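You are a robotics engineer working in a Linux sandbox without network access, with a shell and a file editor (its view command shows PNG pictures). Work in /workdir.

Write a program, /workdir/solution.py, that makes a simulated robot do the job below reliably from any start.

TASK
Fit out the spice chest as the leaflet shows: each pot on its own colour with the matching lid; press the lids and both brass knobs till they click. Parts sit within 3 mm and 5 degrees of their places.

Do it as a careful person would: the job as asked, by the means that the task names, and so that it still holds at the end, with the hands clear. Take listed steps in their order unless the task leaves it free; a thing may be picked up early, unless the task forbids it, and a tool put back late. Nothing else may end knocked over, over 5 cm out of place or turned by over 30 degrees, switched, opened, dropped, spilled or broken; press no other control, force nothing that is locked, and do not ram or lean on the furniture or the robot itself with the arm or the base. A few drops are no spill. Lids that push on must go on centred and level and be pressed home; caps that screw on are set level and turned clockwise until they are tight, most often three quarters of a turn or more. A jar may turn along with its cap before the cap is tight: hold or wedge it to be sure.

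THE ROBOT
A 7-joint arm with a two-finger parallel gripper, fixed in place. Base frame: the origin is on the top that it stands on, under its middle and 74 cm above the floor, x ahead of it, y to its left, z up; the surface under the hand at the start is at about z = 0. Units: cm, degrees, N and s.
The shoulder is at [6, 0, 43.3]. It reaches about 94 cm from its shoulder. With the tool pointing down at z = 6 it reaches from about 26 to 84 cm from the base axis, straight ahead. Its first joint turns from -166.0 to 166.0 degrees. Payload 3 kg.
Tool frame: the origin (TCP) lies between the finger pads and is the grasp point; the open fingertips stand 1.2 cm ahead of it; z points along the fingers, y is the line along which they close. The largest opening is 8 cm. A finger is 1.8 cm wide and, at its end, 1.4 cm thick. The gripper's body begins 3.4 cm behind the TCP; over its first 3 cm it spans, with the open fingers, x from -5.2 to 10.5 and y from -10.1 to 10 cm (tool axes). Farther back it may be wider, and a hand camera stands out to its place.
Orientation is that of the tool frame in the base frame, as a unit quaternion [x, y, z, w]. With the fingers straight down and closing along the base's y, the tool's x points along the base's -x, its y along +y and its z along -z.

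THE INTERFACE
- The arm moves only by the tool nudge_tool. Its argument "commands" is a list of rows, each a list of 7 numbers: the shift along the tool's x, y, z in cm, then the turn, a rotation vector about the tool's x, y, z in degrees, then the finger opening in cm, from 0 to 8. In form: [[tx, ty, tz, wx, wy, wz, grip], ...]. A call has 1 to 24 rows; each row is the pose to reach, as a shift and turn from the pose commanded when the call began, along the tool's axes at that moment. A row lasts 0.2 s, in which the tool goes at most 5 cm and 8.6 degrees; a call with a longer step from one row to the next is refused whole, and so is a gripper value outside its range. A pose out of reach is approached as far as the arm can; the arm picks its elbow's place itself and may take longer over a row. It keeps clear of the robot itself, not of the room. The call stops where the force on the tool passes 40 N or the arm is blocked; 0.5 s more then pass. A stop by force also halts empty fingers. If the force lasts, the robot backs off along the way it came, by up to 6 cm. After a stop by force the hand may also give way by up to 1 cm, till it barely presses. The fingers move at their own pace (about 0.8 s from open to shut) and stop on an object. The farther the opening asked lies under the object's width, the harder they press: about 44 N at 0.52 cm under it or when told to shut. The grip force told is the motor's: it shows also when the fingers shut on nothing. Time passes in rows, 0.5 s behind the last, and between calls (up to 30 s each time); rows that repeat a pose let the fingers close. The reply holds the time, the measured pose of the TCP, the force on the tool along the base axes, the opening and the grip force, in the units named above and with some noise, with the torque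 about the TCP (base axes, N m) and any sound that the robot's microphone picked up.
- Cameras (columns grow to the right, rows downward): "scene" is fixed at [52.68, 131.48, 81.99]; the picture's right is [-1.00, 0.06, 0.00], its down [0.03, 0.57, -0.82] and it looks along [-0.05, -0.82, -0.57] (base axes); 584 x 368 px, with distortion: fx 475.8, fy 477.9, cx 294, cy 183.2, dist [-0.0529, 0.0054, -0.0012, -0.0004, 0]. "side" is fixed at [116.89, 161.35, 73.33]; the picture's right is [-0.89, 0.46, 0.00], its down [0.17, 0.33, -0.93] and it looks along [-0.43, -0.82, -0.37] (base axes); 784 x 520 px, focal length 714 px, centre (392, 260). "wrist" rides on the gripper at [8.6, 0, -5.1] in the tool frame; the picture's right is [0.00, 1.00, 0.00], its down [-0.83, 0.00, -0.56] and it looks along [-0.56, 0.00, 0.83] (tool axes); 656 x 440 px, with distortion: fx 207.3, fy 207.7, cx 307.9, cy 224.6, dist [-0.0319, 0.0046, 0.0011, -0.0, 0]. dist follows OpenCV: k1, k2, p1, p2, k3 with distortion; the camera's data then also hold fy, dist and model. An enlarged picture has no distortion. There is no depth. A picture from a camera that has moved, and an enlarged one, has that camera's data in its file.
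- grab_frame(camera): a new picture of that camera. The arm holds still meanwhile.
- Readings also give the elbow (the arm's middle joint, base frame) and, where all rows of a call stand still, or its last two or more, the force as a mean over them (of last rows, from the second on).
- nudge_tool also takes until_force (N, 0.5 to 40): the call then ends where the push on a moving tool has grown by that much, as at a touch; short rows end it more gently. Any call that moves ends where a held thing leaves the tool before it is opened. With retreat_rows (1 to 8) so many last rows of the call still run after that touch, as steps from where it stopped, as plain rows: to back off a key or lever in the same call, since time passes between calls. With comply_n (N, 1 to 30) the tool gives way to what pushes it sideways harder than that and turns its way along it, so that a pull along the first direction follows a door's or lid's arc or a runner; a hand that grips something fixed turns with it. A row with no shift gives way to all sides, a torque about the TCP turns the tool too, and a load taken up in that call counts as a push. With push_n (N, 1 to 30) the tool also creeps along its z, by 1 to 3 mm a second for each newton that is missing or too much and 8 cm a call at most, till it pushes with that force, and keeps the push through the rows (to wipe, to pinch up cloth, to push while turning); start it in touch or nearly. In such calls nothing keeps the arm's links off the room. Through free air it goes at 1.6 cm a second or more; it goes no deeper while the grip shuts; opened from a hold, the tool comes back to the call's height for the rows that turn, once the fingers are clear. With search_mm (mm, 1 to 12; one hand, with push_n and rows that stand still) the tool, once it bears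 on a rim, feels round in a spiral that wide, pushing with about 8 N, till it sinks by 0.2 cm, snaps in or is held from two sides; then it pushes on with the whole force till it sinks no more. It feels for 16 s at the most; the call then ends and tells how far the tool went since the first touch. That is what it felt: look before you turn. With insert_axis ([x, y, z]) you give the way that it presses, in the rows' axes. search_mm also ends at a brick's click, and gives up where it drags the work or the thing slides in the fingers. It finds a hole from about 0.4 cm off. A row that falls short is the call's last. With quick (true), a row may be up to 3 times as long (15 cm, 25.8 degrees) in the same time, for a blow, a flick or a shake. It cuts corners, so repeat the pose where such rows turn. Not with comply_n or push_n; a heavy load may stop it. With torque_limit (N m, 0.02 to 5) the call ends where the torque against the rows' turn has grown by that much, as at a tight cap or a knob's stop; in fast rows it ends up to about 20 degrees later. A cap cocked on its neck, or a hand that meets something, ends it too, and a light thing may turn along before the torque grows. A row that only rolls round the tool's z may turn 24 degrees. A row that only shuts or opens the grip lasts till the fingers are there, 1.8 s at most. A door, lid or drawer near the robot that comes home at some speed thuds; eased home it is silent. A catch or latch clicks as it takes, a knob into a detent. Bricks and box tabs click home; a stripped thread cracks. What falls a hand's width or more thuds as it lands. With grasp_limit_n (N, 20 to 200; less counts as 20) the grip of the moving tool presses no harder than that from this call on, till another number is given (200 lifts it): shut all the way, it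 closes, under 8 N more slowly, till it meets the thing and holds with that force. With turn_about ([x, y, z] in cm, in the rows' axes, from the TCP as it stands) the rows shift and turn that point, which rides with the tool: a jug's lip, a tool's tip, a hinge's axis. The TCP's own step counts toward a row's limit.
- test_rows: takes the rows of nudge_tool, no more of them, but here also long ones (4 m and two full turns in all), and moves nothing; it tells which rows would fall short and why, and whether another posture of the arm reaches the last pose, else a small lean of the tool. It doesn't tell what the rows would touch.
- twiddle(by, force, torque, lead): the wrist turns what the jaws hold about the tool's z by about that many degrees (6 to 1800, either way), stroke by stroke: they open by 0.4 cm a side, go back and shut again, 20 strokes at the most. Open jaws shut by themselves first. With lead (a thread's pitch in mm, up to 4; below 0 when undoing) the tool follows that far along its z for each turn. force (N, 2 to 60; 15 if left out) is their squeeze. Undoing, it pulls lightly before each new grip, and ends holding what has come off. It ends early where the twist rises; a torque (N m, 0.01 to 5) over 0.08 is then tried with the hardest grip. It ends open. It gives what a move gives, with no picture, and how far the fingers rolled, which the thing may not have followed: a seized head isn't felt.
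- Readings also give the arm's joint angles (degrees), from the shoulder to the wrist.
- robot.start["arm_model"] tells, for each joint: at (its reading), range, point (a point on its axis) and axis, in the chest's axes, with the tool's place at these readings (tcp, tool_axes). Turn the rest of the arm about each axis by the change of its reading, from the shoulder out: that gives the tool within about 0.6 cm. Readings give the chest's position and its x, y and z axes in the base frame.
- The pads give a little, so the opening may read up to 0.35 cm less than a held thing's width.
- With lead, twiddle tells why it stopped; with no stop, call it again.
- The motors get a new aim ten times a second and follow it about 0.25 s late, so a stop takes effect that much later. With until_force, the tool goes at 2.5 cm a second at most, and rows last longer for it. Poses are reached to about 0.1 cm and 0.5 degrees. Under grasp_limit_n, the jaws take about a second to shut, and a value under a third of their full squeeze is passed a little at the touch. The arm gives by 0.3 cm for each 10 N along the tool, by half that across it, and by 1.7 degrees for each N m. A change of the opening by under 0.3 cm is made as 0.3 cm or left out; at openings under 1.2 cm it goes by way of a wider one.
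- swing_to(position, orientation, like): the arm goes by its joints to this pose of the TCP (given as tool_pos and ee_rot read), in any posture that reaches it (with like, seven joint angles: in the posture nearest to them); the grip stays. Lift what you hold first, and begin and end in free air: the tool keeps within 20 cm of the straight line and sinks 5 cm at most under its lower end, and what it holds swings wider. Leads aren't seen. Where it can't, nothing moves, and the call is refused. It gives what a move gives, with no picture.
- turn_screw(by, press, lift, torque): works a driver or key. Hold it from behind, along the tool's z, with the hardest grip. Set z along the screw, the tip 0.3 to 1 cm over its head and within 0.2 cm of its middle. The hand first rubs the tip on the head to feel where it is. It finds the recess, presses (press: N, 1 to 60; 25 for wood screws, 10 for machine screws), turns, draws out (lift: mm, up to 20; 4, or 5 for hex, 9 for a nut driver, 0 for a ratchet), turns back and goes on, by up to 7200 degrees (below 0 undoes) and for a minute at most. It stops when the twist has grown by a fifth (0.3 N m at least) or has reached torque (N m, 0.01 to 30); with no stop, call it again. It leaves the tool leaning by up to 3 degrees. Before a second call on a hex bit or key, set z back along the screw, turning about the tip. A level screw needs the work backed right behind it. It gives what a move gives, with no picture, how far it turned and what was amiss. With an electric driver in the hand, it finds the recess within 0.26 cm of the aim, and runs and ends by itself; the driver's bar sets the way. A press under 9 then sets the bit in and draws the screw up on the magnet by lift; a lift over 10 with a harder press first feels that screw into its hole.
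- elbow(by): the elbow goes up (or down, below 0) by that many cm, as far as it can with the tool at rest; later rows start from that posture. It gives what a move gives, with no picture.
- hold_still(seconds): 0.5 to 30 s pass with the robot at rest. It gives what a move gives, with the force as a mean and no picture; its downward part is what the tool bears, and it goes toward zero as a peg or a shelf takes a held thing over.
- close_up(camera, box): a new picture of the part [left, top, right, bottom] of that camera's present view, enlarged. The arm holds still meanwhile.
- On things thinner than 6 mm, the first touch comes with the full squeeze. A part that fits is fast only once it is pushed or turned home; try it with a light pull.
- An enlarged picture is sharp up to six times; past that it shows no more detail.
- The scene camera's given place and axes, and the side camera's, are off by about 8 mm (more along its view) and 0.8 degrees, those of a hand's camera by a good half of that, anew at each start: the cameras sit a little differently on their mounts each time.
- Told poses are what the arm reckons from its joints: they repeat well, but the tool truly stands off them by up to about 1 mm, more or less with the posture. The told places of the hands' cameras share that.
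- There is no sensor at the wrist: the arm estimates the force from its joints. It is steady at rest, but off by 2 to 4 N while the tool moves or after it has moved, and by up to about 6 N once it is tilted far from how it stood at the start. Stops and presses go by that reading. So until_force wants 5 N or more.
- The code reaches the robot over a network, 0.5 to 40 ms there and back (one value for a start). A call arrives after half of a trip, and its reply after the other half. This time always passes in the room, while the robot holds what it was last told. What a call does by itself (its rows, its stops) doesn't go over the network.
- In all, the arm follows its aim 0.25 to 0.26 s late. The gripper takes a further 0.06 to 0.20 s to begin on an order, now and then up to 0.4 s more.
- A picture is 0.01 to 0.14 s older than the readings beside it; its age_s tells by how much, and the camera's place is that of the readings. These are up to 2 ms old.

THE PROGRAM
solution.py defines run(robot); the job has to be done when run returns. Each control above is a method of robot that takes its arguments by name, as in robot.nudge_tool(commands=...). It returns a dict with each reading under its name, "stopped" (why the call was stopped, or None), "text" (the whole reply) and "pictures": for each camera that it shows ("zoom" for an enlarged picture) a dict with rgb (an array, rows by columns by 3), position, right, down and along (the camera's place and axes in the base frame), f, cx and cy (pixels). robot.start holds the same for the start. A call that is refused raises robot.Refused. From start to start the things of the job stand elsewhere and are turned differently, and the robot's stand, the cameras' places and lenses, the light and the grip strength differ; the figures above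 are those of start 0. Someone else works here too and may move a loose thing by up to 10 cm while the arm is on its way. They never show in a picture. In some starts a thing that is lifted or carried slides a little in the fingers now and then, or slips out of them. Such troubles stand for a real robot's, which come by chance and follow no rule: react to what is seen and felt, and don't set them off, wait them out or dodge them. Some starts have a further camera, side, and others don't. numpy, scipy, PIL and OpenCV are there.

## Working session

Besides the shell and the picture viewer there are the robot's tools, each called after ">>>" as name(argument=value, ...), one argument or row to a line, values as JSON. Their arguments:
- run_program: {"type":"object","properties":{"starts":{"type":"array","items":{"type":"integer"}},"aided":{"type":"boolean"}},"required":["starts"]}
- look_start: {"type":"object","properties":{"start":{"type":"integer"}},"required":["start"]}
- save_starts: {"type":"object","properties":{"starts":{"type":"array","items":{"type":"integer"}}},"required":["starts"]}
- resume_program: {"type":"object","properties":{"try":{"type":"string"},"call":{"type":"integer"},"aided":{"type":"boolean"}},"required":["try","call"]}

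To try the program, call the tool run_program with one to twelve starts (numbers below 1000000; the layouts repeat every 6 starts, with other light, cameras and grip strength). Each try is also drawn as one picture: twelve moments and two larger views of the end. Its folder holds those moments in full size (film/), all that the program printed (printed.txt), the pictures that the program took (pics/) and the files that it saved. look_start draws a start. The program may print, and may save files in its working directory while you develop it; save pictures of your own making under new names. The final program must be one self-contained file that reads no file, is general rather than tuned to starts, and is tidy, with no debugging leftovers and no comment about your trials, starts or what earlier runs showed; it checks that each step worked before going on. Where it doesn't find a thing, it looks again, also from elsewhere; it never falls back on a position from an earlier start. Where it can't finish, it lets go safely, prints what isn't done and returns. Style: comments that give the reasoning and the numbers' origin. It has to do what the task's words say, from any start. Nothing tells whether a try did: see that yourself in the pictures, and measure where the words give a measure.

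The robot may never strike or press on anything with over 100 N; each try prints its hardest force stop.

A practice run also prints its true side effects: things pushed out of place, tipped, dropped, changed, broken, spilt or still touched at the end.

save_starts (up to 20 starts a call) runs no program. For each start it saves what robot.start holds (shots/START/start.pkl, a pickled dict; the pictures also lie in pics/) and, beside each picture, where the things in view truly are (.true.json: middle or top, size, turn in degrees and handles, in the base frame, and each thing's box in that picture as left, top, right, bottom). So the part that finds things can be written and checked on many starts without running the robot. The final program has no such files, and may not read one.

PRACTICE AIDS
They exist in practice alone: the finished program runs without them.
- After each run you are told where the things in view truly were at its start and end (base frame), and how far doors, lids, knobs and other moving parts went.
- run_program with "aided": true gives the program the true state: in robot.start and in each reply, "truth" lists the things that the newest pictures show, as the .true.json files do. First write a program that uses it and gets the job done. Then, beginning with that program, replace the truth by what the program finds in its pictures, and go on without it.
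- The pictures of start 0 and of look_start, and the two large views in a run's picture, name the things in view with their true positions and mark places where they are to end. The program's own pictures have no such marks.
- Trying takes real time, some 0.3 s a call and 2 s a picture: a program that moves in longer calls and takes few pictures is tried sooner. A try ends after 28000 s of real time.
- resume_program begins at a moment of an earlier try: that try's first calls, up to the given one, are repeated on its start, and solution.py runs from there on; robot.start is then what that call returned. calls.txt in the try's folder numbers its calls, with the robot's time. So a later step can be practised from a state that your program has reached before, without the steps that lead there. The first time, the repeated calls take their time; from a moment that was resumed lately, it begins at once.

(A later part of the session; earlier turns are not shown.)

```bash
cd /workdir && cat src/d_scene.py
```

```text
# ------------------------------------------------------------------------------------- scene

# The leaflet's order of the colours, with each one's red, green and blue against a mid grey.
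COLOURS = {"brown": (0.85, 0.5, 0.35), "yellow": (1.6, 1.15, 0.2), "red": (1.4, 0.3, 0.25),
           "black": (0.35, 0.35, 0.35), "green": (0.4, 0.85, 0.35), "white": (1.7, 1.6, 1.5)}

FACES = {POT: ring(1.5, 3.0), LID: ring(1.6, 0.9)}      # where a pot's or lid's colour is read

# Shares of an outline that meet edges: a true fit has 0.6 to 0.9, a chance one under 0.45.
FAINT, PLAIN = 0.4, 0.53

# Where the survey looks from: bearing from the work, distance from the shoulder's axis, lean.
# Far out it keeps to the work's own bearing, since walls may stand to either side.
OUTLOOKS = [(0, 48, 22), (8, 73, 12), (-35, 38, 30), (-70, 38, 30), (25, 38, 30), (-4, 74, 8),
            (0, 36, 40), (20, 70, 15), (-45, 45, 15), (65, 38, 30)]
OUTLOOK_HEIGHT = 31                           # over the leaflet's top, which is at 27


def tint(rgb, grey=1.0):
    """Brightness and two measures of hue against a grey; a sheen shortens these, but keeps their direction."""
    red, green, blue = np.log(np.divide(rgb, grey) + 0.1)
    hue = np.array([red - green, (red + green) / 2 - blue])
    return np.r_[np.max([red, green, blue]), hue / (norm(hue) + 0.25)]


def name_colours(tints, colours):
    """The best way to give each tint another of the colours."""
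    costs = [[norm(seen - tint(COLOURS[colour])) ** 2 for colour in colours] for seen in tints]
    return [colours[column] for column in linear_sum_assignment(costs)[1]]


def read_tint(view, pose, face, grey, lightness=1.0):
    """The tint of a face against the grey round it, which takes out the light's strength and cast."""
    face, grey = (np.median(view.colours(apply(pose, edges[:, :3])), axis=0) for edges in (face, grey))
    return tint(face, (grey + 1) / lightness)


def sight_base(view, middle, span):
    """The pose that the base seems to have to a camera that may sit 2 cm off along its view."""
    fits = [fit(view, BASE, guess, FREE, 0.8)
            for foot in (-1.8, -0.9, 0, 0.9, 1.8) for guess in guesses(view, BASE, middle, span, foot, 2)]
    if fits:
        pose, score, shown = fit(view, BASE, max(fits, key=lambda result: result[1])[0], FREE, 0.3)
        if score > PLAIN and shown > 0.7:
            return pose
    return None


class Scene:
    """Where the things are, and the ways of finding that out."""

    def __init__(self, arm):
        self.arm, self.camera = arm, Camera(arm)
        self.stand, self.leaflet = Thing(STAND, np.eye(4)), Thing(LEAFLET, name="leaflet")
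        self.base, self.cover = Thing(BASE, name="base"), Thing(COVER, name="cover")
        self.dividers = [Thing(LONG, name="long divider"), Thing(SHORT, name="first short divider"),
                         Thing(SHORT, name="second short divider")]
        self.pots = {colour: Thing(POT, name=f"{colour} pot") for colour in COLOURS}
        self.lids = {colour: Thing(LID, name=f"{colour} lid") for colour in COLOURS}
        self.knobs = [Thing(KNOB, name="first knob"), Thing(KNOB, name="second knob")]
        # Large things come first, so that their details aren't taken for small ones.
        self.things = [self.stand, self.base, self.leaflet, self.cover,
                       *self.dividers, *self.lids.values(), *self.pots.values(), *self.knobs]
        self.bearing, self.spots, self.tints, self.fitted = 0.0, {}, {}, []

    def known(self, *but):
        return [thing for thing in self.things if thing.pose is not None and thing not in but]

    def missing(self):
        return [thing for thing in self.things if thing.pose is None]

    def overlook(self, bearing, distance, lean):
        """Rises straight up, swings to an outlook and takes a picture there."""
        arm, bearing = self.arm, np.clip(bearing, -110, 110)       # the stand's post is at 138
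        if arm.pose[2, 3] < OUTLOOK_HEIGHT - 1:
            arm.move(raised(arm.aim, OUTLOOK_HEIGHT - arm.aim[2, 3]))
        arm.swing(hand_pose(arm.shoulder + distance * toward(bearing) + OUTLOOK_HEIGHT * UP, bearing, lean))
        return self.camera.look()

    def find_base(self):
        """A first sighting of the base; the search starts where the room's camera is aimed."""
        room = self.arm.robot.start["pictures"]["scene"]
        aim = room["position"] - room["along"] * room["position"][2] / room["along"][2]
        for turn, distance, lean in OUTLOOKS:
            view = self.overlook(heading(aim - self.arm.shoulder) + turn, distance, lean)
            pose = sight_base(view, view.eye, 28)
            if pose is not None:
                return view, pose
        raise Trouble("the base isn't to be seen")

    def calibrate(self):
        """Looks at the base from several sides. That shows how the camera sits, and the spots' colours."""
        sightings = [self.find_base()]
        self.base.pose = self.camera.calibrate(sightings)
        middle = self.base.pose[:3, 3]
        self.bearing = heading(middle - self.arm.shoulder)
        for turn, lean, height in ((0, 0, 16), (-80, 20, 19), (0, 34, 17), (80, 20, 19), (160, 10, 18)):
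            self.arm.swing(hand_pose(middle + height * UP, self.bearing + turn, lean))
            view = self.camera.look(self.base)
            pose = sight_base(view, middle, 3)
            if pose is None:
                raise Trouble("the base isn't where it was")
            sightings.append((view, nearest(BASE, pose, self.base.pose)))
            self.base.pose = self.camera.calibrate(sightings)
        tints = [np.median([read_tint(view, pose, ring(1.3, FLOOR, *spot), ring(2.3, FLOOR, *spot), 1.2)
                            for view, pose in sightings], axis=0) for spot in SPOTS]
        self.spots = dict(zip(name_colours(tints, list(COLOURS)), SPOTS))

    def is_free(self, thing):
        """Whether a thing could stand there without being inside a known one."""
        points = np.vstack([thing.skin, *(apply(thing.pose, solid.pose[:3, 3]) for solid in thing.shape.solids)])
        return all(other.distance(points).min() > -0.15 for other in self.known()
                   if apart(thing.pose, other.pose) < thing.shape.radius + other.shape.radius)

    def search(self, view, shape):
        """Finds missing things of one shape in a picture; each is proved in an enlarged one."""
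        foot = RACK_FLOOR if shape in (LONG, SHORT) else 0
        reach, least_shown = (1.5, 0.4) if shape is LEAFLET else (0.5, 0.7)
        fits = [fit(view, shape, guess, STANDING, reach, self.known())
                for guess in guesses(view, shape, view.eye, 34, foot, 20, self.known())]
        for pose, score, shown in sorted(fits, key=lambda result: -result[1]):
            wanted = [thing for thing in self.missing() if thing.shape is shape]
            if wanted and score > 0.3 and shown > least_shown and self.is_free(Thing(shape, pose)):
                close = self.camera.look(Thing(shape, pose))
                pose, score, _ = fit(close, shape, pose, others=self.known())
                if score > PLAIN:
                    wanted[0].pose = pose
                    if shape in FACES:
                        self.tints[wanted[0]] = read_tint(close, pose, FACES[shape], ring(4.5, 0))

    def survey(self):
        """Looks from one outlook after another till nothing is missing."""
        sought = self.missing()
        for turn, distance, lean in OUTLOOKS:
            if not self.missing():
                break
            view = self.overlook(self.bearing + turn, distance, lean)
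            sought += self.review(view)
            for shape in dict.fromkeys(thing.shape for thing in self.missing()):
                self.search(view, shape)
        # Pots and lids were entered as they came; comparing them all tells best which is which.
        for kind in (self.pots, self.lids):
            found = {colour: thing for colour, thing in kind.items() if thing in sought and thing.pose is not None}
            poses, tints = [thing.pose for thing in found.values()], [self.tints[thing] for thing in found.values()]
            colours = [colour for colour, thing in kind.items() if thing in sought]
            for thing in found.values():
                thing.pose = None
            for colour, pose in zip(name_colours(tints, colours) if found else (), poses):
                kind[colour].pose = pose

    def review(self, view):
        """Strikes out the loose things that a picture ought to show but doesn't, and returns them."""
        gone = []
        for thing in self.known(self.stand, self.leaflet, self.base, *self.fitted):
            if apart(thing.pose, view.camera) < 30:
                _, score, shown = fit(view, thing.shape, thing.pose, others=self.known(thing))
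                if shown > 0.8 and score < FAINT and not self.locate(thing):
                    thing.pose = None
                    gone.append(thing)
        return gone

    def locate(self, thing, view=None, give=STANDING, reach=0.5):
        """Corrects a thing's pose from a picture, and tells whether it was there."""
        view = view or self.camera.look(thing)
        pose, score, _ = fit(view, thing.shape, thing.pose, give, reach, self.known(thing))
        if score > FAINT:
            thing.pose = pose
        return score > FAINT
```

```bash
cd /workdir && cat src/e_job.py; cat dev/wrap.py build.sh sm lg
```

```text
# --------------------------------------------------------------------------------------- job

class Handling(NamedTuple):
    """How a kind of part is taken and put in."""
    width: float        # between the fingers
    opening: float      # of the fingers round it
    tips: float         # the fingertips' height over the part's foot
    ledges: tuple       # the heights over its seat at which it can catch on something
    slack: float        # how exactly it has to be lined up
    leans: tuple        # the hand's leans that may be used


LEANS = (0, -10, 10, -20, 20, -28, 28, 35, 42, 48, 54)
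HANDLING = {
    LONG: Handling(0.5, 2.0, 1.8, (2.2,), 0.04, (0,)),
    SHORT: Handling(0.5, 2.0, 1.8, (3.2, 2.2, 1.6), 0.04, (0,)),
    POT: Handling(4.8, 6.0, 3.6, (3.2,), 0.07, LEANS),
    LID: Handling(1.6, 3.0, 1.05, (0.6,), 0.05, LEANS),
    COVER: Handling(2.2, 3.8, 5.7, (4.3, 1.8), 0.08, (0, 10, -10)),
    KNOB: Handling(1.8, 3.2, 0.45, (1.4,), 0.04, LEANS),
}
STAND_OFF = 7.0         # from this far back the hand camera has the grasp point in mid picture


class Job:
    def __init__(self, robot):
        self.arm = Arm(robot)
        self.scene = Scene(self.arm)
        self.load = self.hold = None

    # Planning

    def crowding(self, tool, opening, but=None):
        """How hemmed in the hand is; from 1 on it is too near something."""
        skin = hand_shape(round(opening, 1)).skin
        points, margins = apply(tool, skin), np.where(skin[:, 2] > -3.3, 0.15, 0.45)
        gaps = [points[:, 2]] + [thing.distance(points) for thing in self.scene.known(but)
                                 if apart(thing.pose, tool) < thing.shape.radius + 16]
        return sum((margins / np.maximum(gap, 0.01)).max() ** 2 for gap in gaps)

    def effort(self, tool, opening, thing):
        """The cost of working on a thing with the hand there, and of drawing back from it."""
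        back = tool @ frame((0, 0, -STAND_OFF))
        crowding = self.crowding(tool, opening, thing)
        joints = self.arm.posture(tool) if crowding < 1 else None
        if joints is None or self.arm.posture(back) is None or self.crowding(back, opening, thing) >= 1:
            return np.inf
        return 4 * crowding + (abs(joints[6] + 45) + 3 * abs(joints[4])) / 500

    def placings(self, thing, hold, seat):
        """The best turn of a seat for a thing that is held so, with its cost."""
        how = HANDLING[thing.shape]
        seats = [seat @ upright(0, 0, 0, turn) for turn in range(0, 360, thing.shape.period or 15)]
        costs = [self.effort(seat @ inverse(hold), how.opening, thing) for seat in seats]
        return min(costs), seats[np.argmin(costs)]

    def grasps(self, thing, lean):
        """The ways of taking a thing with that lean: the tool's pose on it, the hold, the extra cost."""
        how, camera = HANDLING[thing.shape], self.scene.camera
        sin, cos = np.sin(np.radians(lean)), np.cos(np.radians(lean))
        # The pads' middle (0.3 past the TCP) lies on the part's axis, their lowest corner at `tips`.
        tool, rolls = hand_pose((0.3 * sin, 0, how.tips + 1.2 * cos + 0.9 * abs(sin)), 0, lean), (0,)
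        if thing.shape in (LONG, SHORT):
            # With its end just past the camera, a divider shows exactly where that end is. Next
            # to the leaflet the hand rolls away, and the divider leans over in its rack.
            tool[0, 3] = (camera.mount @ camera.error)[0, 3] + 0.5 - thing.shape.radius
            rolls = (0, -4, 4, -7, 7, -10, 10)
        turned = [upright(0, 0, 0, turn) @ tool for turn in range(0, 360, thing.shape.period or 15)]
        return [(frame(turn=(roll, 0, 0)) @ tool, inverse(tool), abs(roll) / 4) for tool in turned for roll in rolls]

    def plan(self, thing, seat):
        """The grasp and hold that are best for both taking a thing and putting it in."""
        how, options = HANDLING[thing.shape], []
        for lean in how.leans:
            if any(option[0] < abs(lean) / 8 + 0.5 for option in options):
                break
            cost, grasp, hold = min(((extra + self.effort(thing.pose @ grasp, how.opening, thing), grasp, hold)
                                     for grasp, hold, extra in self.grasps(thing, lean)), key=lambda option: option[0])
            if np.isfinite(cost):
                options.append((abs(lean) / 8 + cost + self.placings(thing, hold, seat)[0], grasp, hold))
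        cost, grasp, hold = min(options, key=lambda option: option[0], default=(np.inf, None, None))
        log('PLAN', thing.name, P(thing.pose), np.array([o[0] for o in options]), None if hold is None else P(thing.pose @ grasp))
        if not np.isfinite(cost):
            raise Trouble("there is no room for the hand")
        return grasp, hold

    # Moving

    def travel(self, goal):
        """Brings the hand to a pose by the lowest swing that passes well clear of everything."""
        arm = self.arm
        skin = arm.hand.shape.skin[::3]
        if self.load:
            skin = np.vstack([skin, apply(self.hold, self.load.shape.skin[::3])])

        def is_clear(joints):
            points = apply(arm.forward(joints)[0], skin)
            return all(thing.distance(points).min() > 2 for thing in self.scene.known(self.load)
                       if thing.pose[2, 3] + thing.shape.height + 2 > points[:, 2].min())

        for level in range(10, 36, 2):
            start, end = (raised(pose, max(0, level - pose[2, 3])) for pose in (arm.aim, goal))
            first, last = arm.posture(start), arm.posture(end)
            if first is not None and last is not None and all(map(is_clear, np.linspace(first, last, 25))):
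                break
        else:
            raise Trouble("there is no clear way")
        if start[2, 3] > arm.aim[2, 3]:
            arm.move(start)
        arm.swing(end)
        if end[2, 3] > goal[2, 3]:
            arm.move(goal)

    def take(self, thing, seat):
        arm, scene, how = self.arm, self.scene, HANDLING[thing.shape]
        for _ in range(4):
            if thing.pose is None:
                scene.survey()
            if thing.pose is None:
                raise Trouble("it isn't to be seen")
            grasp, hold = self.plan(thing, seat)
            arm.set_grip(how.opening)
            self.travel(thing.pose @ grasp @ frame((0, 0, -STAND_OFF)))
            if scene.review(scene.camera.look()):
                scene.survey()
                continue
            if not scene.locate(thing):
                thing.pose = None
                continue
            grasp = thing.pose @ grasp
            reply = arm.move(grasp @ frame((0, 0, -3.5)), grasp, pace=0.5, until_force=12)
            scene.locate(thing, give=NEARLY_STANDING)
            arm.set_grip(0)
            self.load, self.hold = thing, hold
            self.see_hold()
            if thing.shape in (POT, COVER):
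                arm.move(raised(grasp, STAND_OFF), pace=1.5)
            else:
                arm.move(raised(grasp, 0.4), raised(grasp, 0.4) @ frame((0, 0, -STAND_OFF)), pace=1.5)
            self.see_hold()
            return

    def see_hold(self, *also):
        """Looks how the load sits in the fingers, and returns the picture."""
        thing, tool = self.load, self.arm.pose
        if abs(self.arm.opening - HANDLING[thing.shape].width) > 0.45:
            raise Trouble("lost")
        thing.pose = tool @ self.hold
        view = self.scene.camera.look(thing, *also)
        if thing.shape in (LONG, SHORT):
            pose = fit(view, thing.shape, thing.pose, (0.01, 0.2, 0.5, 0.05, 5, 1), 0.4, pivot=tool)[0]
            pose = slide_to_end(view, thing.shape, pose)
            pose, score, _ = fit(view, thing.shape, pose, (0.1, 0.2, 0.5, 0.05, 5, 1), 0.05, pivot=tool)
        else:
            pose, score, _ = fit(view, thing.shape, thing.pose, (0.5, 0.2, 0.5, 1.5, 5, 3), 0.4, pivot=tool)
        log('HOLD', offset(self.hold, inverse(tool) @ pose), 's%.2f' % score, P(pose), 'v%d' % view.n)
        thing.pose, self.hold = pose, inverse(tool) @ pose
        return view

    def line_up(self, anchor, place, height):
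        """Brings the load to that height over its place, going by pictures that show both."""
        arm, thing = self.arm, self.load
        for _ in range(5):
            goal = raised(nearest(thing.shape, anchor.pose @ place, thing.pose), height)
            tool = goal @ inverse(self.hold)
            # The joints stick in small steps, but come true to 0.2 mm out of a slow descent.
            arm.move(raised(tool, 0.5), pace=1.5)
            arm.move(tool, tool, tool, pace=0.1)
            self.scene.locate(anchor, self.see_hold(anchor), NEARLY_LEVEL, 0.3)
            goal = nearest(thing.shape, anchor.pose @ place, thing.pose)
            miss = norm((apply(goal, thing.shape.skin) - thing.skin)[:, :2], axis=1).max()
            log('MISS %.3f' % miss, offset(thing.pose, goal))
            if miss < HANDLING[thing.shape].slack:
                break

    def height_over(self, seat):
        """How far the load's highest-standing part still is from its seat."""
        return (self.load.skin[:, 2] - self.load.shape.skin[:, 2]).max() - seat[2, 3]

    def put(self, thing, anchor, place):
        arm, scene, how = self.arm, self.scene, HANDLING[thing.shape]
        seat = self.placings(thing, self.hold, anchor.pose @ place)[1]
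        self.travel(raised(seat, how.ledges[0] + 3.5) @ inverse(self.hold))
        scene.locate(anchor, self.see_hold(anchor), NEARLY_LEVEL)
        self.line_up(anchor, place, how.ledges[0] + 0.35)
        for ledge in how.ledges:
            for k in range(5):
                seat = anchor.pose @ place
                arm.move(raised(arm.aim, seat[2, 3] + ledge - 0.4 - thing.pose[2, 3]), pace=0.12, until_force=9)
                self.see_hold()
                log('LEDGE', ledge, '%.2f' % (self.height_over(seat) - ledge))
                if self.height_over(seat) < ledge - 0.2 or thing.shape is LID:
                    break
                self.line_up(anchor, place, ledge + 0.25)
        seat = anchor.pose @ place
        home = arm.pose[2, 3] - thing.pose[2, 3] + seat[2, 3]
        arm.move(raised(arm.aim, home - arm.pose[2, 3] - 0.2), pace=0.2, until_force=10)
        self.see_hold()
        log('LEFT %.2f %.2f' % (arm.pose[2, 3] - home, self.height_over(seat)))
        if thing.shape in (LID, KNOB):
            arm.move(raised(arm.aim, -(arm.pose[2, 3] - home) - 0.9), pace=0.1, until_force=25)
            log('LEFT %.2f' % (arm.pose[2, 3] - home))
            arm.move(raised(arm.pose, 0.05))
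            self.see_hold()
        arm.set_grip(how.opening)
        self.load = None
        arm.move(arm.aim @ frame((0, 0, -STAND_OFF)))
        thing.pose = anchor.pose @ place
        scene.locate(thing, give=FREE)
        log('SEATED', thing.name, offset(anchor.pose @ place, thing.pose))
        thing.pose = upright(*thing.pose[:2, 3], (anchor.pose @ place)[2, 3], yaw_of(thing.pose))
        scene.fitted.append(thing)

    def steps(self):
        scene = self.scene
        steps = [(scene.dividers[0], scene.base, upright(0, 0, FLOOR))]
        steps += [(thing, scene.base, upright(s * PITCH / 2, 0, FLOOR, 90)) for thing, s in zip(scene.dividers[1:], SIDES)]
        steps += [(scene.pots[colour], scene.base, upright(*scene.spots[colour], FLOOR)) for colour in COLOURS]
        steps += [(scene.lids[colour], scene.pots[colour], upright(0, 0, POT_HEIGHT - PLUG)) for colour in COLOURS]
        steps += [(scene.cover, scene.base, upright(0, 0, WALL_TOP))]
        return steps + [(thing, scene.cover, upright(s * PIN_X, 0, TAB)) for thing, s in zip(scene.knobs, SIDES)]


def run(robot):
    job = Job(robot)
    scene = job.scene
    scene.calibrate()
    log('CAL', offset(np.eye(4), scene.camera.error), scene.spots)
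    scene.survey()
    for t in scene.things: log('THING', t.name, P(t.pose))
    for thing, anchor, place in job.steps():
        job.take(thing, anchor.pose @ place)
        job.put(thing, anchor, place)

# ======== dev wrapper
import pickle, time, traceback, os
np.set_printoptions(precision=2, suppress=True, linewidth=220)
def log(*a):
    with open('log.txt','a') as f: print(*a,file=f)
def P(p):
    if p is None: return 'None'
    if p[2,2]<0: return '(%.2f %.2f %.2f y%.1f l%.1f)'%(*p[:3,3],wrap(yaw_of(p)),np.degrees(np.arcsin(p[2,0])))
    return '(%.2f %.2f %.2f y%.2f t%.1f)'%(*p[:3,3],wrap(yaw_of(p)),tilt_of(p))
def _nm(s): return next((k for k,v in globals().items() if v is s),'?')
_V=[]; _F=[]
_vi=View.__init__
def _vinit(self,picture,camera,hand):
    _vi(self,picture,camera,hand); self.n=len(_V)
    _V.append(dict({k:v for k,v in picture.items() if k!='rgb'},png=cv2.imencode('.png',picture['rgb'])[1],camera=camera,tool=hand.pose,opening=_R.op))
View.__init__=_vinit
_fit=fit
def fit(view,shape,pose,*a,**k):
    r=_fit(view,shape,pose,*a,**k)
    who=[f.name for f in traceback.extract_stack(limit=4)][:-1]; who=[w for w in who if w[0]!='<'][-1]
    kk=dict(zip(('give','reach','others','pivot'),a),**k); kk['others']=[(_nm(o.shape),o.pose) for o in kk.get('others',())]
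    _F.append((view.n,_nm(shape),pose,kk,r,who))
    if not(who=='see_hold' or who in('search','sight_base') and (view.dist.any() or who=='sight_base') or who=='review' and (r[1]>.45 or r[2]<.8)): log('   fit v%d'%view.n,who,_nm(shape),P(r[0]),'s%.2f v%.2f'%r[1:],'d',offset(pose,r[0]))
    return r
class _Rob:
    def __init__(s,r): s.r=r; s.start=r.start; s.Refused=r.Refused; s.op=8; s.n=0
    def __getattr__(s,name):
        def f(**k):
            s.n+=1
            try: r=getattr(s.r,name)(**k)
            except s.Refused as e: log('  #%d REFUSED'%s.n,name,e); raise
            if 'tool_pos' in r and name not in('grab_frame','close_up'):
                s.op=r['opening']; p=frame(r['tool_pos'],Rotation.from_quat(r['ee_rot']).as_rotvec(degrees=True))
                ex={a:b for a,b in r.items() if not a.startswith(('joints allow','mean ','stop')) and a not in('stopped','text','time_s','tool_pos','ee_rot','force','moment','opening','gripper_force','joint angles','elbow','chest position','chest axes','pictures','truth')}
                log('  #%d'%s.n,name[:5],len(k.get('commands',())),{a:b for a,b in k.items() if a not in('commands','position','orientation','like')} or '',P(p),'F',r['force'],'M',r['moment'],'op',r['opening'],r['gripper_force'],'t',r['time_s'],np.round(r['joint angles']).astype(int) if name=='swing_to' else '',(r['stopped'] or '').replace('stopped in ','').replace('the force on the tool changed by as much','touch')[:44],ex or '')
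                with open('texts.txt','a') as g: print('#%d'%s.n,r['text'],file=g)
            elif name=='test_rows': log('  #%d test'%s.n,{a:b for a,b in r.items() if a!='pictures'})
            return r
        return f
_run=run
def run(robot):
    global _R
    _R=_Rob(robot); t=time.time()
    try: _run(_R)
    except Exception: log(traceback.format_exc()); print(traceback.format_exc().splitlines()[-1])
    log('real %.0f cpu %.0f views %d'%(time.time()-t,time.process_time(),len(_V)))
    for i in range(0,len(_V),20): pickle.dump(_V[i:i+20],open('views%03d.pkl'%i,'wb'))
    pickle.dump(_F,open('fits.pkl','wb'))
#!/bin/bash
# build.sh [final]
cd /workdir; cat src/*.py > solution.py; [ "$1" = final ] || cat dev/wrap.py $1 >> solution.py; python3 -m py_compile solution.py && wc -l solution.py
#!/bin/bash
/workdir/lg $1 | grep -E '^(PLAN|MISS|LEDGE|LEFT|SEATED|TROUBLE|NOTE)' | awk '/^MISS/{printf "M%.0f ",$2*100;next} /^LEDGE/{printf "L%s ",$3;next} /^LEFT/{printf "left%s,%s ",$2,$3;next} /^PLAN/{printf "P%s ",$NF;next} {print}' | tr -s ' '
#!/bin/bash
cat $(ls -d /workdir/runs/*_start$1 | tail -1)/${2:-log.txt}
```

```bash
cd /workdir; cat dev/lib.py dev/show.py dev/plantest.py dev/x1.py; ls runs
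```

```text
import pickle,time,json,sys,glob
exec(''.join(open(f).read() for f in sorted(glob.glob('/workdir/src/*.py'))))
from mlib import save
np.set_printoptions(precision=2,suppress=True,linewidth=200)
def P(p):
    if p[2,2]<0: return '(%.2f %.2f %.2f y%.1f l%.1f)'%(*p[:3,3],wrap(yaw_of(p)),np.degrees(np.arcsin(p[2,0])))
    return '(%.2f %.2f %.2f y%.2f t%.1f)'%(*p[:3,3],wrap(yaw_of(p)),tilt_of(p))
class Run:
    def __init__(s,d):
        s.d=sorted(glob.glob(f'/workdir/runs/*_start{d}'))[-1] if '_' not in str(d) else '/workdir/runs/'+d
        s.F=pickle.load(open(s.d+'/fits.pkl','rb')); s.c={}
    def view(s,n):
        k=n//20*20
        if k not in s.c: s.c[k]=pickle.load(open(s.d+'/views%03d.pkl'%k,'rb'))
        p=s.c[k][n-k]; return View(dict(p,rgb=cv2.imdecode(p['png'],1)),p['camera'],Thing(hand_shape(round(p['opening'],1)),p['tool']))
    def args(s,f): return dict(f[3],others=[Thing(globals()[a],b) for a,b in f[3]['others']])
def draw(v,items,txt='',gain=1.3):
    im=np.clip(v.rgb*gain,0,255).astype(np.uint8)
    for sh,p,t,oth in items:
        e=sh.outline(p,v.eye); e=e[v.shows(e[:,:3],oth)]
        for u in v.project(e[:,:3]): cv2.circle(im,(int(round(u[0])),int(round(u[1]))),0 if v.dist.any() else 1,(0,255,255),-1)
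        cv2.putText(im,t,tuple(int(a) for a in v.project(p[:3,3])),0,.5,(255,0,255))
    cv2.putText(im,txt,(4,16),0,.6,(255,255,0),2)
    return im
# show.py NCOL scale start:view[,view] ...   (suffix r = raw)
from lib import *
import lib
ims=[]
for a in sys.argv[3:]:
    s,vs=a.split(':'); R=Run(s)
    for n in vs.split(','):
        raw=n.endswith('r'); n=int(n.rstrip('r')); last={}
        for f in R.F:
            if f[0]==n and f[1]!='?': last[(f[1],tuple((f[4][0][:2,3]/3).round()))]=f
        im=draw(R.view(n),[] if raw else [(getattr(lib,f[1]),f[4][0],'%s %.2f'%(f[1],f[4][1]),R.args(f)['others']) for f in last.values()],f'{s}:{n}')
        ims.append(cv2.resize(im,None,fx=float(sys.argv[2]),fy=float(sys.argv[2]),interpolation=cv2.INTER_AREA))
save('a',ims,int(sys.argv[1]))
import lib
from lib import *
from t1 import mk
import t1,os
FAST=os.environ.get('FAST')
lib.log=lambda *a:print(*a) if 'knob' in a[1] else None
for s in map(int,sys.argv[1:]):
    class Rb: start=pickle.load(open(f'shots/{s}/start.pkl','rb'))
    job=Job(Rb); S=job.scene
    T={(t['name'],str(t['centre'])):t for c in glob.glob(f'shots/{s}/pics/*.true.json') for t in json.load(open(c))['things']}.values()
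    sh=iter(S.dividers[1:])
    for t in T:
        n=t['name']; yaw=[v for k,v in t.items() if 'yaw' in k or 'turn' in k][0]
        th=S.base if 'base' in n else S.cover if 'cover' in n else S.dividers[0] if 'long' in n else next(sh) if 'short' in n else (S.lids if 'lid' in n else S.pots)[n.split()[0]]
        th.pose=upright(*t['centre'][:2],.5*('divider' in n),yaw)
    L=pickle.load(open(f'runs/004_start{s}/log.pkl','rb')); v=mk(L[3])
    b=sight_base(v,S.base.pose[:3,3],3); v.camera=S.base.pose@inverse(nearest(BASE,b,S.base.pose))@v.camera
    S.leaflet.pose=fit(v,LEAFLET,guesses(v,LEAFLET,v.eye,40,0,1)[0],reach=1.5)[0]
    for k,p in zip(S.knobs+[S.lids['yellow']],{0:[(19.5,7.5),(31,-15),(28,-8)],1:[(-2.9,-21.8),(-6.2,-27.4),(2.7,-26.1)],2:[(19.6,-11.4),(25.8,-12.9),(27.8,-6.8)],3:[(16.5,6.6),(26,-15.5),(28,-8)],4:[(15.5,6),(16.8,-5),(28,-8)],5:[(6.9,-14.8),(9.3,-36.4),(10,-24)]}[s%6]): k.pose=upright(*p)
    S.spots=dict(red=(-6.5,3.25),yellow=(0,3.25),brown=(6.5,3.25),white=(-6.5,-3.25),green=(0,-3.25),black=(6.5,-3.25))
    out=[]; t0=time.time()
    for th,an,pl in job.steps():
        seat=an.pose@pl
        if th.shape in (POT,LID) and FAST: th.pose=seat; continue
        try:
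            g,h=job.plan(th,seat); g=th.pose@g; c,seat=job.placings(th,h,seat); op=HANDLING[th.shape].opening
            out.append('%s l%.0f%s c%.2f/%.2f'%(th.name,np.degrees(np.arcsin(g[2,0])),' roll%.0f'%np.degrees(g[2,1]) if th.shape.period else '',job.crowding(g,op,th),job.crowding(seat@inverse(h),op,th)))
        except Trouble as e: out.append(th.name+' FAIL')
        th.pose=seat
    print(s,'%.0fs'%(time.time()-t0),'; '.join(out))
def _run(robot):
    arm=Arm(robot); rng=np.random.default_rng(0)
    T=hand_pose((49,20,14),39); arm.swing(raised(T,8)); arm.move(T)
    def rows(ps): arm.note(robot.nudge_tool(commands=arm.rows(ps)),ps[-1])
    for v in range(6):
        E=[]
        for k in range(7):
            G=T@frame((*rng.normal(0,.1,2),0),(0,0,rng.normal(0,.3)))
            if v==0: ps=[raised(G,h) for h in(.3,.6,.3,0)]
            if v==1: ps=[raised(G,h) for h in(.3,.6,.3,0,0,0,0,0,0)]
            if v==2: ps=[raised(G,h) for h in(.3,.6,.6,.6,.5,.4,.3,.2,.1,0,0)]
            if v==3: ps=[G]*15
            if v==4: ps=[G@frame(np.array([.3,.3,.3])*a,(0,0,1.5*a)) for a in (1,1,-.8,-.8,.6,.6,-.45,-.45,.3,.3,-.2,-.2,.1,.1,0,0)]
            if v==5: ps=[G@frame(np.array([.4,.4,-.6])*a,(0,0,2*a)) for a in (1,1,1,1,.9,.8,.7,.6,.5,.4,.3,.2,.1,0)]
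            rows(ps); e=offset(G,arm.pose); arm.note(robot.hold_still(seconds=.5),G); E.append(np.r_[e,offset(G,arm.pose)])
        E=np.array(E); log('V',v,'mean',E.mean(0)); log('V',v,'std ',E.std(0),'drift',(E[:,6:]-E[:,:6]).std(0))
    for k in range(14):
        arm.note(robot.hold_still(seconds=.5),G); log('V hold',offset(G,arm.pose))
002_start5
003_start5
004_start1
004_start14
004_start4
004_start5
004_start6
004_start9
005_start5
006_start1
006_start14
006_start9
007_start14
008_start14
009_start14
010_start14
011_start1
011_start14
012_start1
012_start14
```

View /workdir/start0/pics/000_side.png

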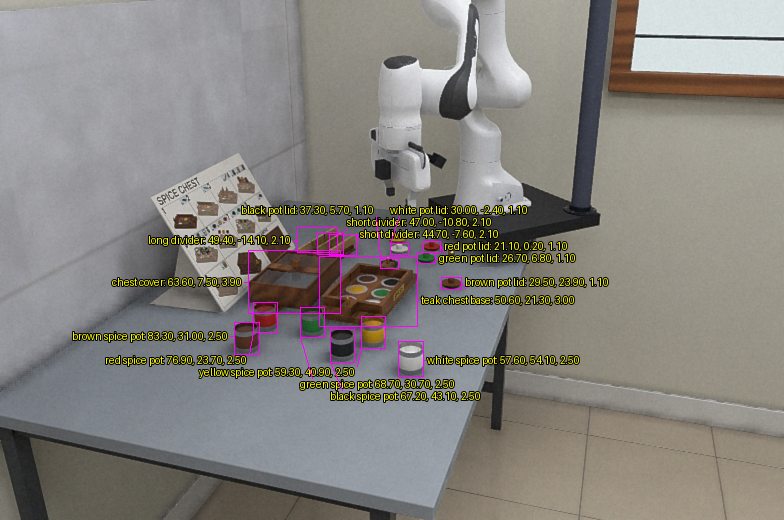

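```bash
cd /workdir && ./sm 14; ./lg 14 | grep -n -E "^PLAN" | cut -c1-120; ./lg 14 | awk '/PLAN brown pot/,/PLAN yellow pot/' | cut -c1-200
```

```text
Pl-0.0) M5 M5 M4 L-0.44 left-0.02,0.02 SEATED long divider [-0.05 0.07 0.16 0.85 0.45 -0.19]
Pl-0.0) M6 M9 M14 M7 M11 L-0.44 L-0.29 L-0.30 left0.17,0.34 SEATED first short divider [-0.07 -0.08 0.21 -0.72 1.73 -0.18]
Pl-0.0) M7 M5 M4 L-0.48 L-0.33 L-0.36 left0.07,0.31 SEATED second short divider [-0.05 -0.08 0.2 -0.37 1.81 0.03]
Pl28.0) M16 M6 L-0.41 left0.14,0.18 SEATED brown pot [ 0.03 -0.04 0.13 0.05 0.44 -0. ]
Pl-0.0) M12 M6 L-0.11 M15 M24 M3 L-0.06 M14 M22 M3 L-0.18 M10 M15 M32 M2 L-0.06 M37 M7 M9 M5 L-0.06 M5 left-0.01,0.08 SEATED yellow pot [-0.04 0.01 0.1 0.2 -0.01 -0. ]
Pl0.0) M17 M4 L-0.10 M30 M20 M6 L-0.10 M32 M6 L-0.14 M8 M29 M6 L-0.14 M30 M13 M2 L-0.11 M31 M10 M7 M4 left-0.13,0.20 SEATED red pot [-0.38 0.18 -0.13 1.51 3.96 -0.02]
Pl-0.0) M11 M6 L-0.17 M30 M7 L-0.12 M45 M5 L-0.13 M38 M3 L-0.15 M26 M10 M8 M3 L-0.17 M42 M4 left-0.11,0.17 SEATED black pot [ 0.11 -0.35 -0.02 -2.23 -0.61 -0.02]
Pl-0.0) M10 M4 L-0.10 M34 M4 L-0.10 M39 M9 M4 L-0.14 M40 M2 L-0.10 M35 M8 M7 M3 L-0.10 M40 M2 left-0.13,0.19 SEATED green pot [-0.24 -0.26 0.13 0.17 -0.11 0. ]
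Pl-0.0) M6 L-0.19 M15 M8 M4 L-0.20 M9 M10 M7 L-0.38 left0.09,0.10 SEATED white pot [ 0.05 -0.01 0.11 0.19 -0. 0. ]
Pl-0.0) M4 L-0.36 left0.10,0.13 left-0.07, SEATED brown lid [ 0.04 0.05 -0.03 0.52 -0.18 0. ]
Pl10.0) Pl10.0) Pl10.0) Pl10.0) M6 M6 M1 L-0.50 left0.05,0.09 left-0.18, SEATED yellow lid [ 0.09 -0.03 0.01 0.37 -0.47 -0. ]
Pl35.0) 60:PLAN long divider (42.24 -12.33 0.50 y31.49 t0.0) [0.47] (42.13 -12.39 3.50 y31.5 l-0.0)
98:PLAN first short divider (40.14 -8.95 0.50 y31.48 t0.0) [0.6] (42.80 -7.31 3.50 y31.5 l-0.0)
152:PLAN second short divider (38.06 -5.55 0.50 y31.49 t0.0) [0.63] (40.73 -3.91 3.50 y31.5 l-0.0)
196:PLAN brown pot (79.55 41.58 -0.00 y0.00 t0.0) [5.08 4.69] (79.43 41.51 5.08 y-150.0 l28.0)
231:PLAN yellow pot (60.23 39.68 0.00 y0.00 t0.0) [0.94] (60.23 39.68 4.80 y90.0 l-0.0)
353:PLAN red pot (76.76 25.30 -0.00 y0.00 t0.0) [1.] (76.76 25.30 4.80 y60.0 l0.0)
473:PLAN black pot (53.09 47.99 0.00 y-0.00 t0.0) [0.96] (53.09 47.99 4.80 y90.0 l-0.0)
578:PLAN green pot (64.23 33.13 0.00 y0.00 t0.0) [2.34 3.79 3.31] (64.23 33.13 4.80 y75.0 l-0.0)
690:PLAN white pot (61.30 54.81 0.00 y-0.00 t0.0) [1.7] (61.30 54.81 4.80 y90.0 l-0.0)
754:PLAN brown lid (31.96 26.05 -0.00 y0.00 t0.0) [1.14] (31.96 26.05 2.25 y0.0 l-0.0)
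788:PLAN yellow lid (27.65 -6.71 -0.00 y-0.00 t0.0) [2.69 2.43] (27.70 -6.70 2.39 y15.0 l10.0)
796:PLAN yellow lid (27.68 -6.71 -0.00 y-0.00 t0.0) [2.69 2.43] (27.73 -6.70 2.39 y15.0 l10.0)
804:PLAN yellow lid (27.68 -6.68 -0.00 y-0.00 t0.0) [2.69 2.43] (27.73 -6.67 2.39 y15.0 l10.0)
812:PLAN yellow lid (27.66 -6.70 -0.00 y-0.00 t0.0) [2.69 2.43] (27.71 -6.69 2.39 y15.0 l10.0)
856:PLAN red lid (19.45 0.40 -0.00 y-0.00 t0.0) [5.99 6.7 ] (19.62 0.40 2.55 y-0.0 l35.0)
PLAN brown pot (79.55 41.58 -0.00 y0.00 t0.0) [5.08 4.69] (79.43 41.51 5.08 y-150.0 l28.0)
  #146 nudge 1  (50.24 24.89 11.74 y129.2 l-0.9) F [0.1, -0.9, -1.8] M [-0.03, -0.24, -0.23] op 6.02 0.0 t 137.2   
  #147 swing 0  (76.58 39.90 11.23 y-150.0 l27.9) F [1.2, -1.8, -1.3] M [0.13, -0.38, 0.02] op 6.02 0.1 t 139.8 [  28   65    2   74   -4   13 -178]  
   fit v80 locate POT (79.67 41.61 0.00 y0.00 t0.0) s0.80 v1.00 d [ 0.12  0.04  0.   -0.    0.    0.  ]
  #150 nudge 15 {'until_force': 12} (79.49 41.47 5.10 y-150.1 l28.0) F [1.0, -2.7, -1.7] M [0.06, -0.34, -0.14] op 6.02 0.0 t 143.5   
   fit v81 locate POT (79.67 41.64 -0.01 y0.00 t0.1) s0.77 v1.00 d [ 0.    0.03 -0.01 -0.07  0.09  0.  ]
  #152 nudge 1  (79.47 41.48 5.08 y-150.0 l28.1) F [0.9, -2.8, -1.5] M [0.12, -0.34, -0.08] op 4.64 39.6 t 145.1   
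HOLD [ 0.08 -0.04 -0.02 -0.45  0.57  0.05] s0.78 (79.67 41.53 -0.03 y0.08 t0.6) v82
  #154 nudge 5  (79.50 41.54 11.98 y-150.0 l28.0) F [1.2, -2.6, -3.3] M [0.32, -0.2, -0.12] op 4.64 40.4 t 146.7   
HOLD [-0.01  0.02  0.02 -0.01 -0.1   0.06] s0.79 (79.68 41.60 6.89 y0.15 t0.7) v83
  #156 nudge 2  (79.51 41.55 15.96 y-150.0 l28.0) F [0.0, -2.5, -2.5] M [0.15, -0.39, 0.02] op 4.64 39.6 t 148.4   
  #157 swing 0  (46.87 13.96 16.03 y23.8 l28.8) F [1.7, 0.5, -1.2] M [0.07, -0.03, -0.16] op 4.64 39.8 t 153.3 [ 20  24   0 128  -2  56  -2]  
  #158 nudge 1  (46.91 13.99 13.76 y23.9 l28.8) F [0.0, 0.4, -0.5] M [0.0, -0.16, -0.18] op 4.64 39.6 t 154.0   
HOLD [-0.23  0.05 -0.04 -0.08  0.83 -0.18] s0.62 (46.88 13.85 8.63 y173.81 t0.7) v84
   fit v84 locate BASE (49.78 20.52 -0.03 y38.77 t0.0) s0.78 v0.42 d [ 0.06 -0.03  0.01  0.   -0.    0.02]
  #160 nudge 2  (46.82 14.05 11.17 y23.8 l29.2) F [-0.6, -1.8, 0.4] M [0.24, -0.31, -0.11] op 4.64 39.8 t 155.0   
  #161 nudge 7  (46.81 14.04 10.65 y23.8 l29.2) F [-0.1, -0.7, 0.3] M [0.2, -0.26, 0.02] op 4.64 39.8 t 156.9   
HOLD [ 0.18  0.05  0.09  0.51 -1.57  0.24] s0.65 (46.55 13.88 5.61 y174.00 t1.5) v85
   fit v85 locate BASE (49.74 20.48 -0.03 y38.77 t0.0) s0.82 v0.38 d [-0.05 -0.    0.01  0.   -0.   -0.01]
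MISS 0.160 [-0.25 -0.05 -3.64 -0.46  1.39  0.01]
  #163 nudge 1  (46.84 14.04 11.04 y23.8 l27.9) F [0.2, -0.9, -1.6] M [-0.08, -0.22, -0.22] op 4.64 40.1 t 157.7   
  #164 nudge 8  (46.87 14.07 10.60 y23.8 l27.8) F [-0.3, -0.9, -1.2] M [-0.03, -0.22, -0.32] op 4.64 40.2 t 159.8   
HOLD [ 0.03  0.03  0.05  0.23 -0.5   0.04] s0.66 (46.70 13.92 5.61 y174.01 t0.6) v86
   fit v86 locate BASE (49.78 20.50 -0.03 y38.80 t0.0) s0.80 v0.39 d [ 0.04 -0.01 -0.    0.   -0.    0.04]
MISS 0.056 [-0.09  0.01 -3.63 -0.15  0.57  0.  ]
  #166 nudge 7 {'until_force': 9} (46.87 14.04 9.75 y23.8 l27.9) F [-0.2, 0.2, -1.5] M [-0.04, -0.32, 0.11] op 4.64 39.9 t 161.8   
HOLD [ 0.   -0.   -0.02  0.01  0.17 -0.08] s0.77 (46.69 13.89 4.74 y173.93 t0.5) v87
LEDGE 3.2 -0.41
  #168 nudge 15 {'until_force': 10} (46.92 13.99 7.13 y23.8 l27.9) F [-0.1, 0.6, 0.8] M [-0.1, -0.29, -0.24] op 4.64 39.5 t 165.5  row 15: touch as was asked; the commanded pose now lies on the row's 
HOLD [ 0.03  0.03 -0.01  0.39 -0.33 -0.13] s0.79 (46.70 13.82 2.11 y173.80 t1.0) v88
LEFT 0.14 0.18
  #170 nudge 1  (46.82 14.03 7.12 y23.8 l27.9) F [0.2, 0.5, -0.3] M [-0.11, -0.3, -0.17] op 6.04 0.1 t 166.5   
  #171 nudge 3  (49.76 15.32 13.30 y23.8 l27.9) F [0.6, -0.7, -0.4] M [0.07, -0.09, -0.25] op 6.04 0.0 t 167.6   
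   fit v89 locate POT (46.80 13.88 2.11 y38.80 t0.4) s0.91 v1.00 d [ 0.03 -0.04  0.13  0.05  0.44 -0.  ]
SEATED brown pot [ 0.03 -0.04  0.13  0.05  0.44 -0.  ]
PLAN yellow pot (60.23 39.68 0.00 y0.00 t0.0) [0.94] (60.23 39.68 4.80 y90.0 l-0.0)
```

```bash
cd /workdir && ./lg 14 | awk '/PLAN red pot/,/PLAN black pot/' | grep -E "HOLD|fit" | head -24 | cut -c1-140; cd dev; python3 show.py 3 0.8 14:125,126,127,128,129,130,84,85,87
```

```text
   fit v121 locate POT (76.75 25.41 0.00 y-0.00 t0.0) s0.80 v1.00 d [-0.01  0.1   0.    0.   -0.   -0.  ]
   fit v122 locate POT (76.73 25.38 -0.01 y-0.00 t0.1) s0.79 v1.00 d [-0.02 -0.02 -0.01  0.14  0.02 -0.  ]
HOLD [ 0.04 -0.03 -0.01  0.47 -0.07  0.  ] s0.80 (76.83 25.35 -0.02 y-0.15 t0.3) v123
HOLD [ 0.05 -0.   -0.01 -0.02  0.11  0.01] s0.82 (76.80 25.37 6.90 y-0.14 t0.3) v124
HOLD [ 0.13  0.2  -0.15  0.62 -0.58  0.  ] s0.62 (57.04 22.30 8.50 y-20.98 t0.8) v125
   fit v125 locate BASE (49.71 20.54 -0.05 y38.72 t0.0) s0.78 v0.47 d [-0.05  0.01 -0.    0.    0.   -0.09]
HOLD [ 0.12  0.16 -0.11  0.51 -0.81 -0.04] s0.59 (56.97 22.18 5.38 y-21.01 t1.0) v126
   fit v126 locate BASE (49.72 20.55 -0.05 y38.78 t0.0) s0.77 v0.40 d [ 0.02  0.    0.    0.   -0.    0.06]
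HOLD [-0.03 -0.01  0.01  0.19  0.12  0.03] s0.60 (56.77 22.07 5.51 y-20.85 t0.0) v127
   fit v127 locate BASE (49.70 20.55 -0.04 y38.77 t0.0) s0.78 v0.40 d [-0.02  0.01  0.01  0.   -0.   -0.02]
HOLD [-0.25 -0.32  0.21 -1.2   1.58  0.01] s0.72 (56.43 21.88 4.98 y-20.82 t2.0) v128
HOLD [ 0.14  0.23 -0.15  1.01 -0.48  0.02] s0.60 (57.04 22.28 5.27 y-20.94 t1.2) v129
   fit v129 locate BASE (49.72 20.53 -0.06 y38.79 t0.0) s0.77 v0.39 d [ 0.   -0.02 -0.02 -0.   -0.    0.03]
HOLD [ 0.12  0.13 -0.05  0.33 -0.87 -0.04] s0.60 (57.00 22.19 5.33 y-20.98 t1.1) v130
   fit v130 locate BASE (49.72 20.57 -0.05 y38.80 t0.0) s0.78 v0.39 d [ 0.02  0.03  0.01  0.   -0.    0.01]
HOLD [-0.01 -0.04 -0.   -0.21 -0.17 -0.02] s0.60 (56.78 22.10 5.38 y-20.98 t0.3) v131
   fit v131 locate BASE (49.72 20.55 -0.05 y38.78 t0.0) s0.78 v0.40 d [-0.01 -0.02  0.   -0.   -0.   -0.03]
HOLD [-0.27 -0.33  0.23 -1.18  1.57  0.02] s0.71 (56.40 21.90 4.97 y-20.95 t1.9) v132
HOLD [ 0.15  0.3  -0.12  1.56 -0.46  0.06] s0.59 (57.01 22.33 5.25 y-20.93 t1.5) v133
   fit v133 locate BASE (49.71 20.54 -0.04 y38.80 t0.0) s0.77 v0.39 d [-0.01  0.    0.    0.   -0.    0.02]
HOLD [-0.03 -0.03 -0.06 -0.19  0.06  0.01] s0.59 (56.75 22.03 5.39 y-20.89 t0.2) v134
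   fit v134 locate BASE (49.69 20.53 -0.04 y38.79 t0.0) s0.77 v0.40 d [-0.02  0.   -0.   -0.   -0.   -0.01]
HOLD [-0.08 -0.29  0.2  -1.49  0.28 -0.05] s0.73 (56.58 21.79 4.94 y-20.94 t1.7) v135
HOLD [-0.01  0.09 -0.08  0.38  0.2   0.03] s0.62 (56.74 22.14 5.33 y-20.95 t0.3) v136
```

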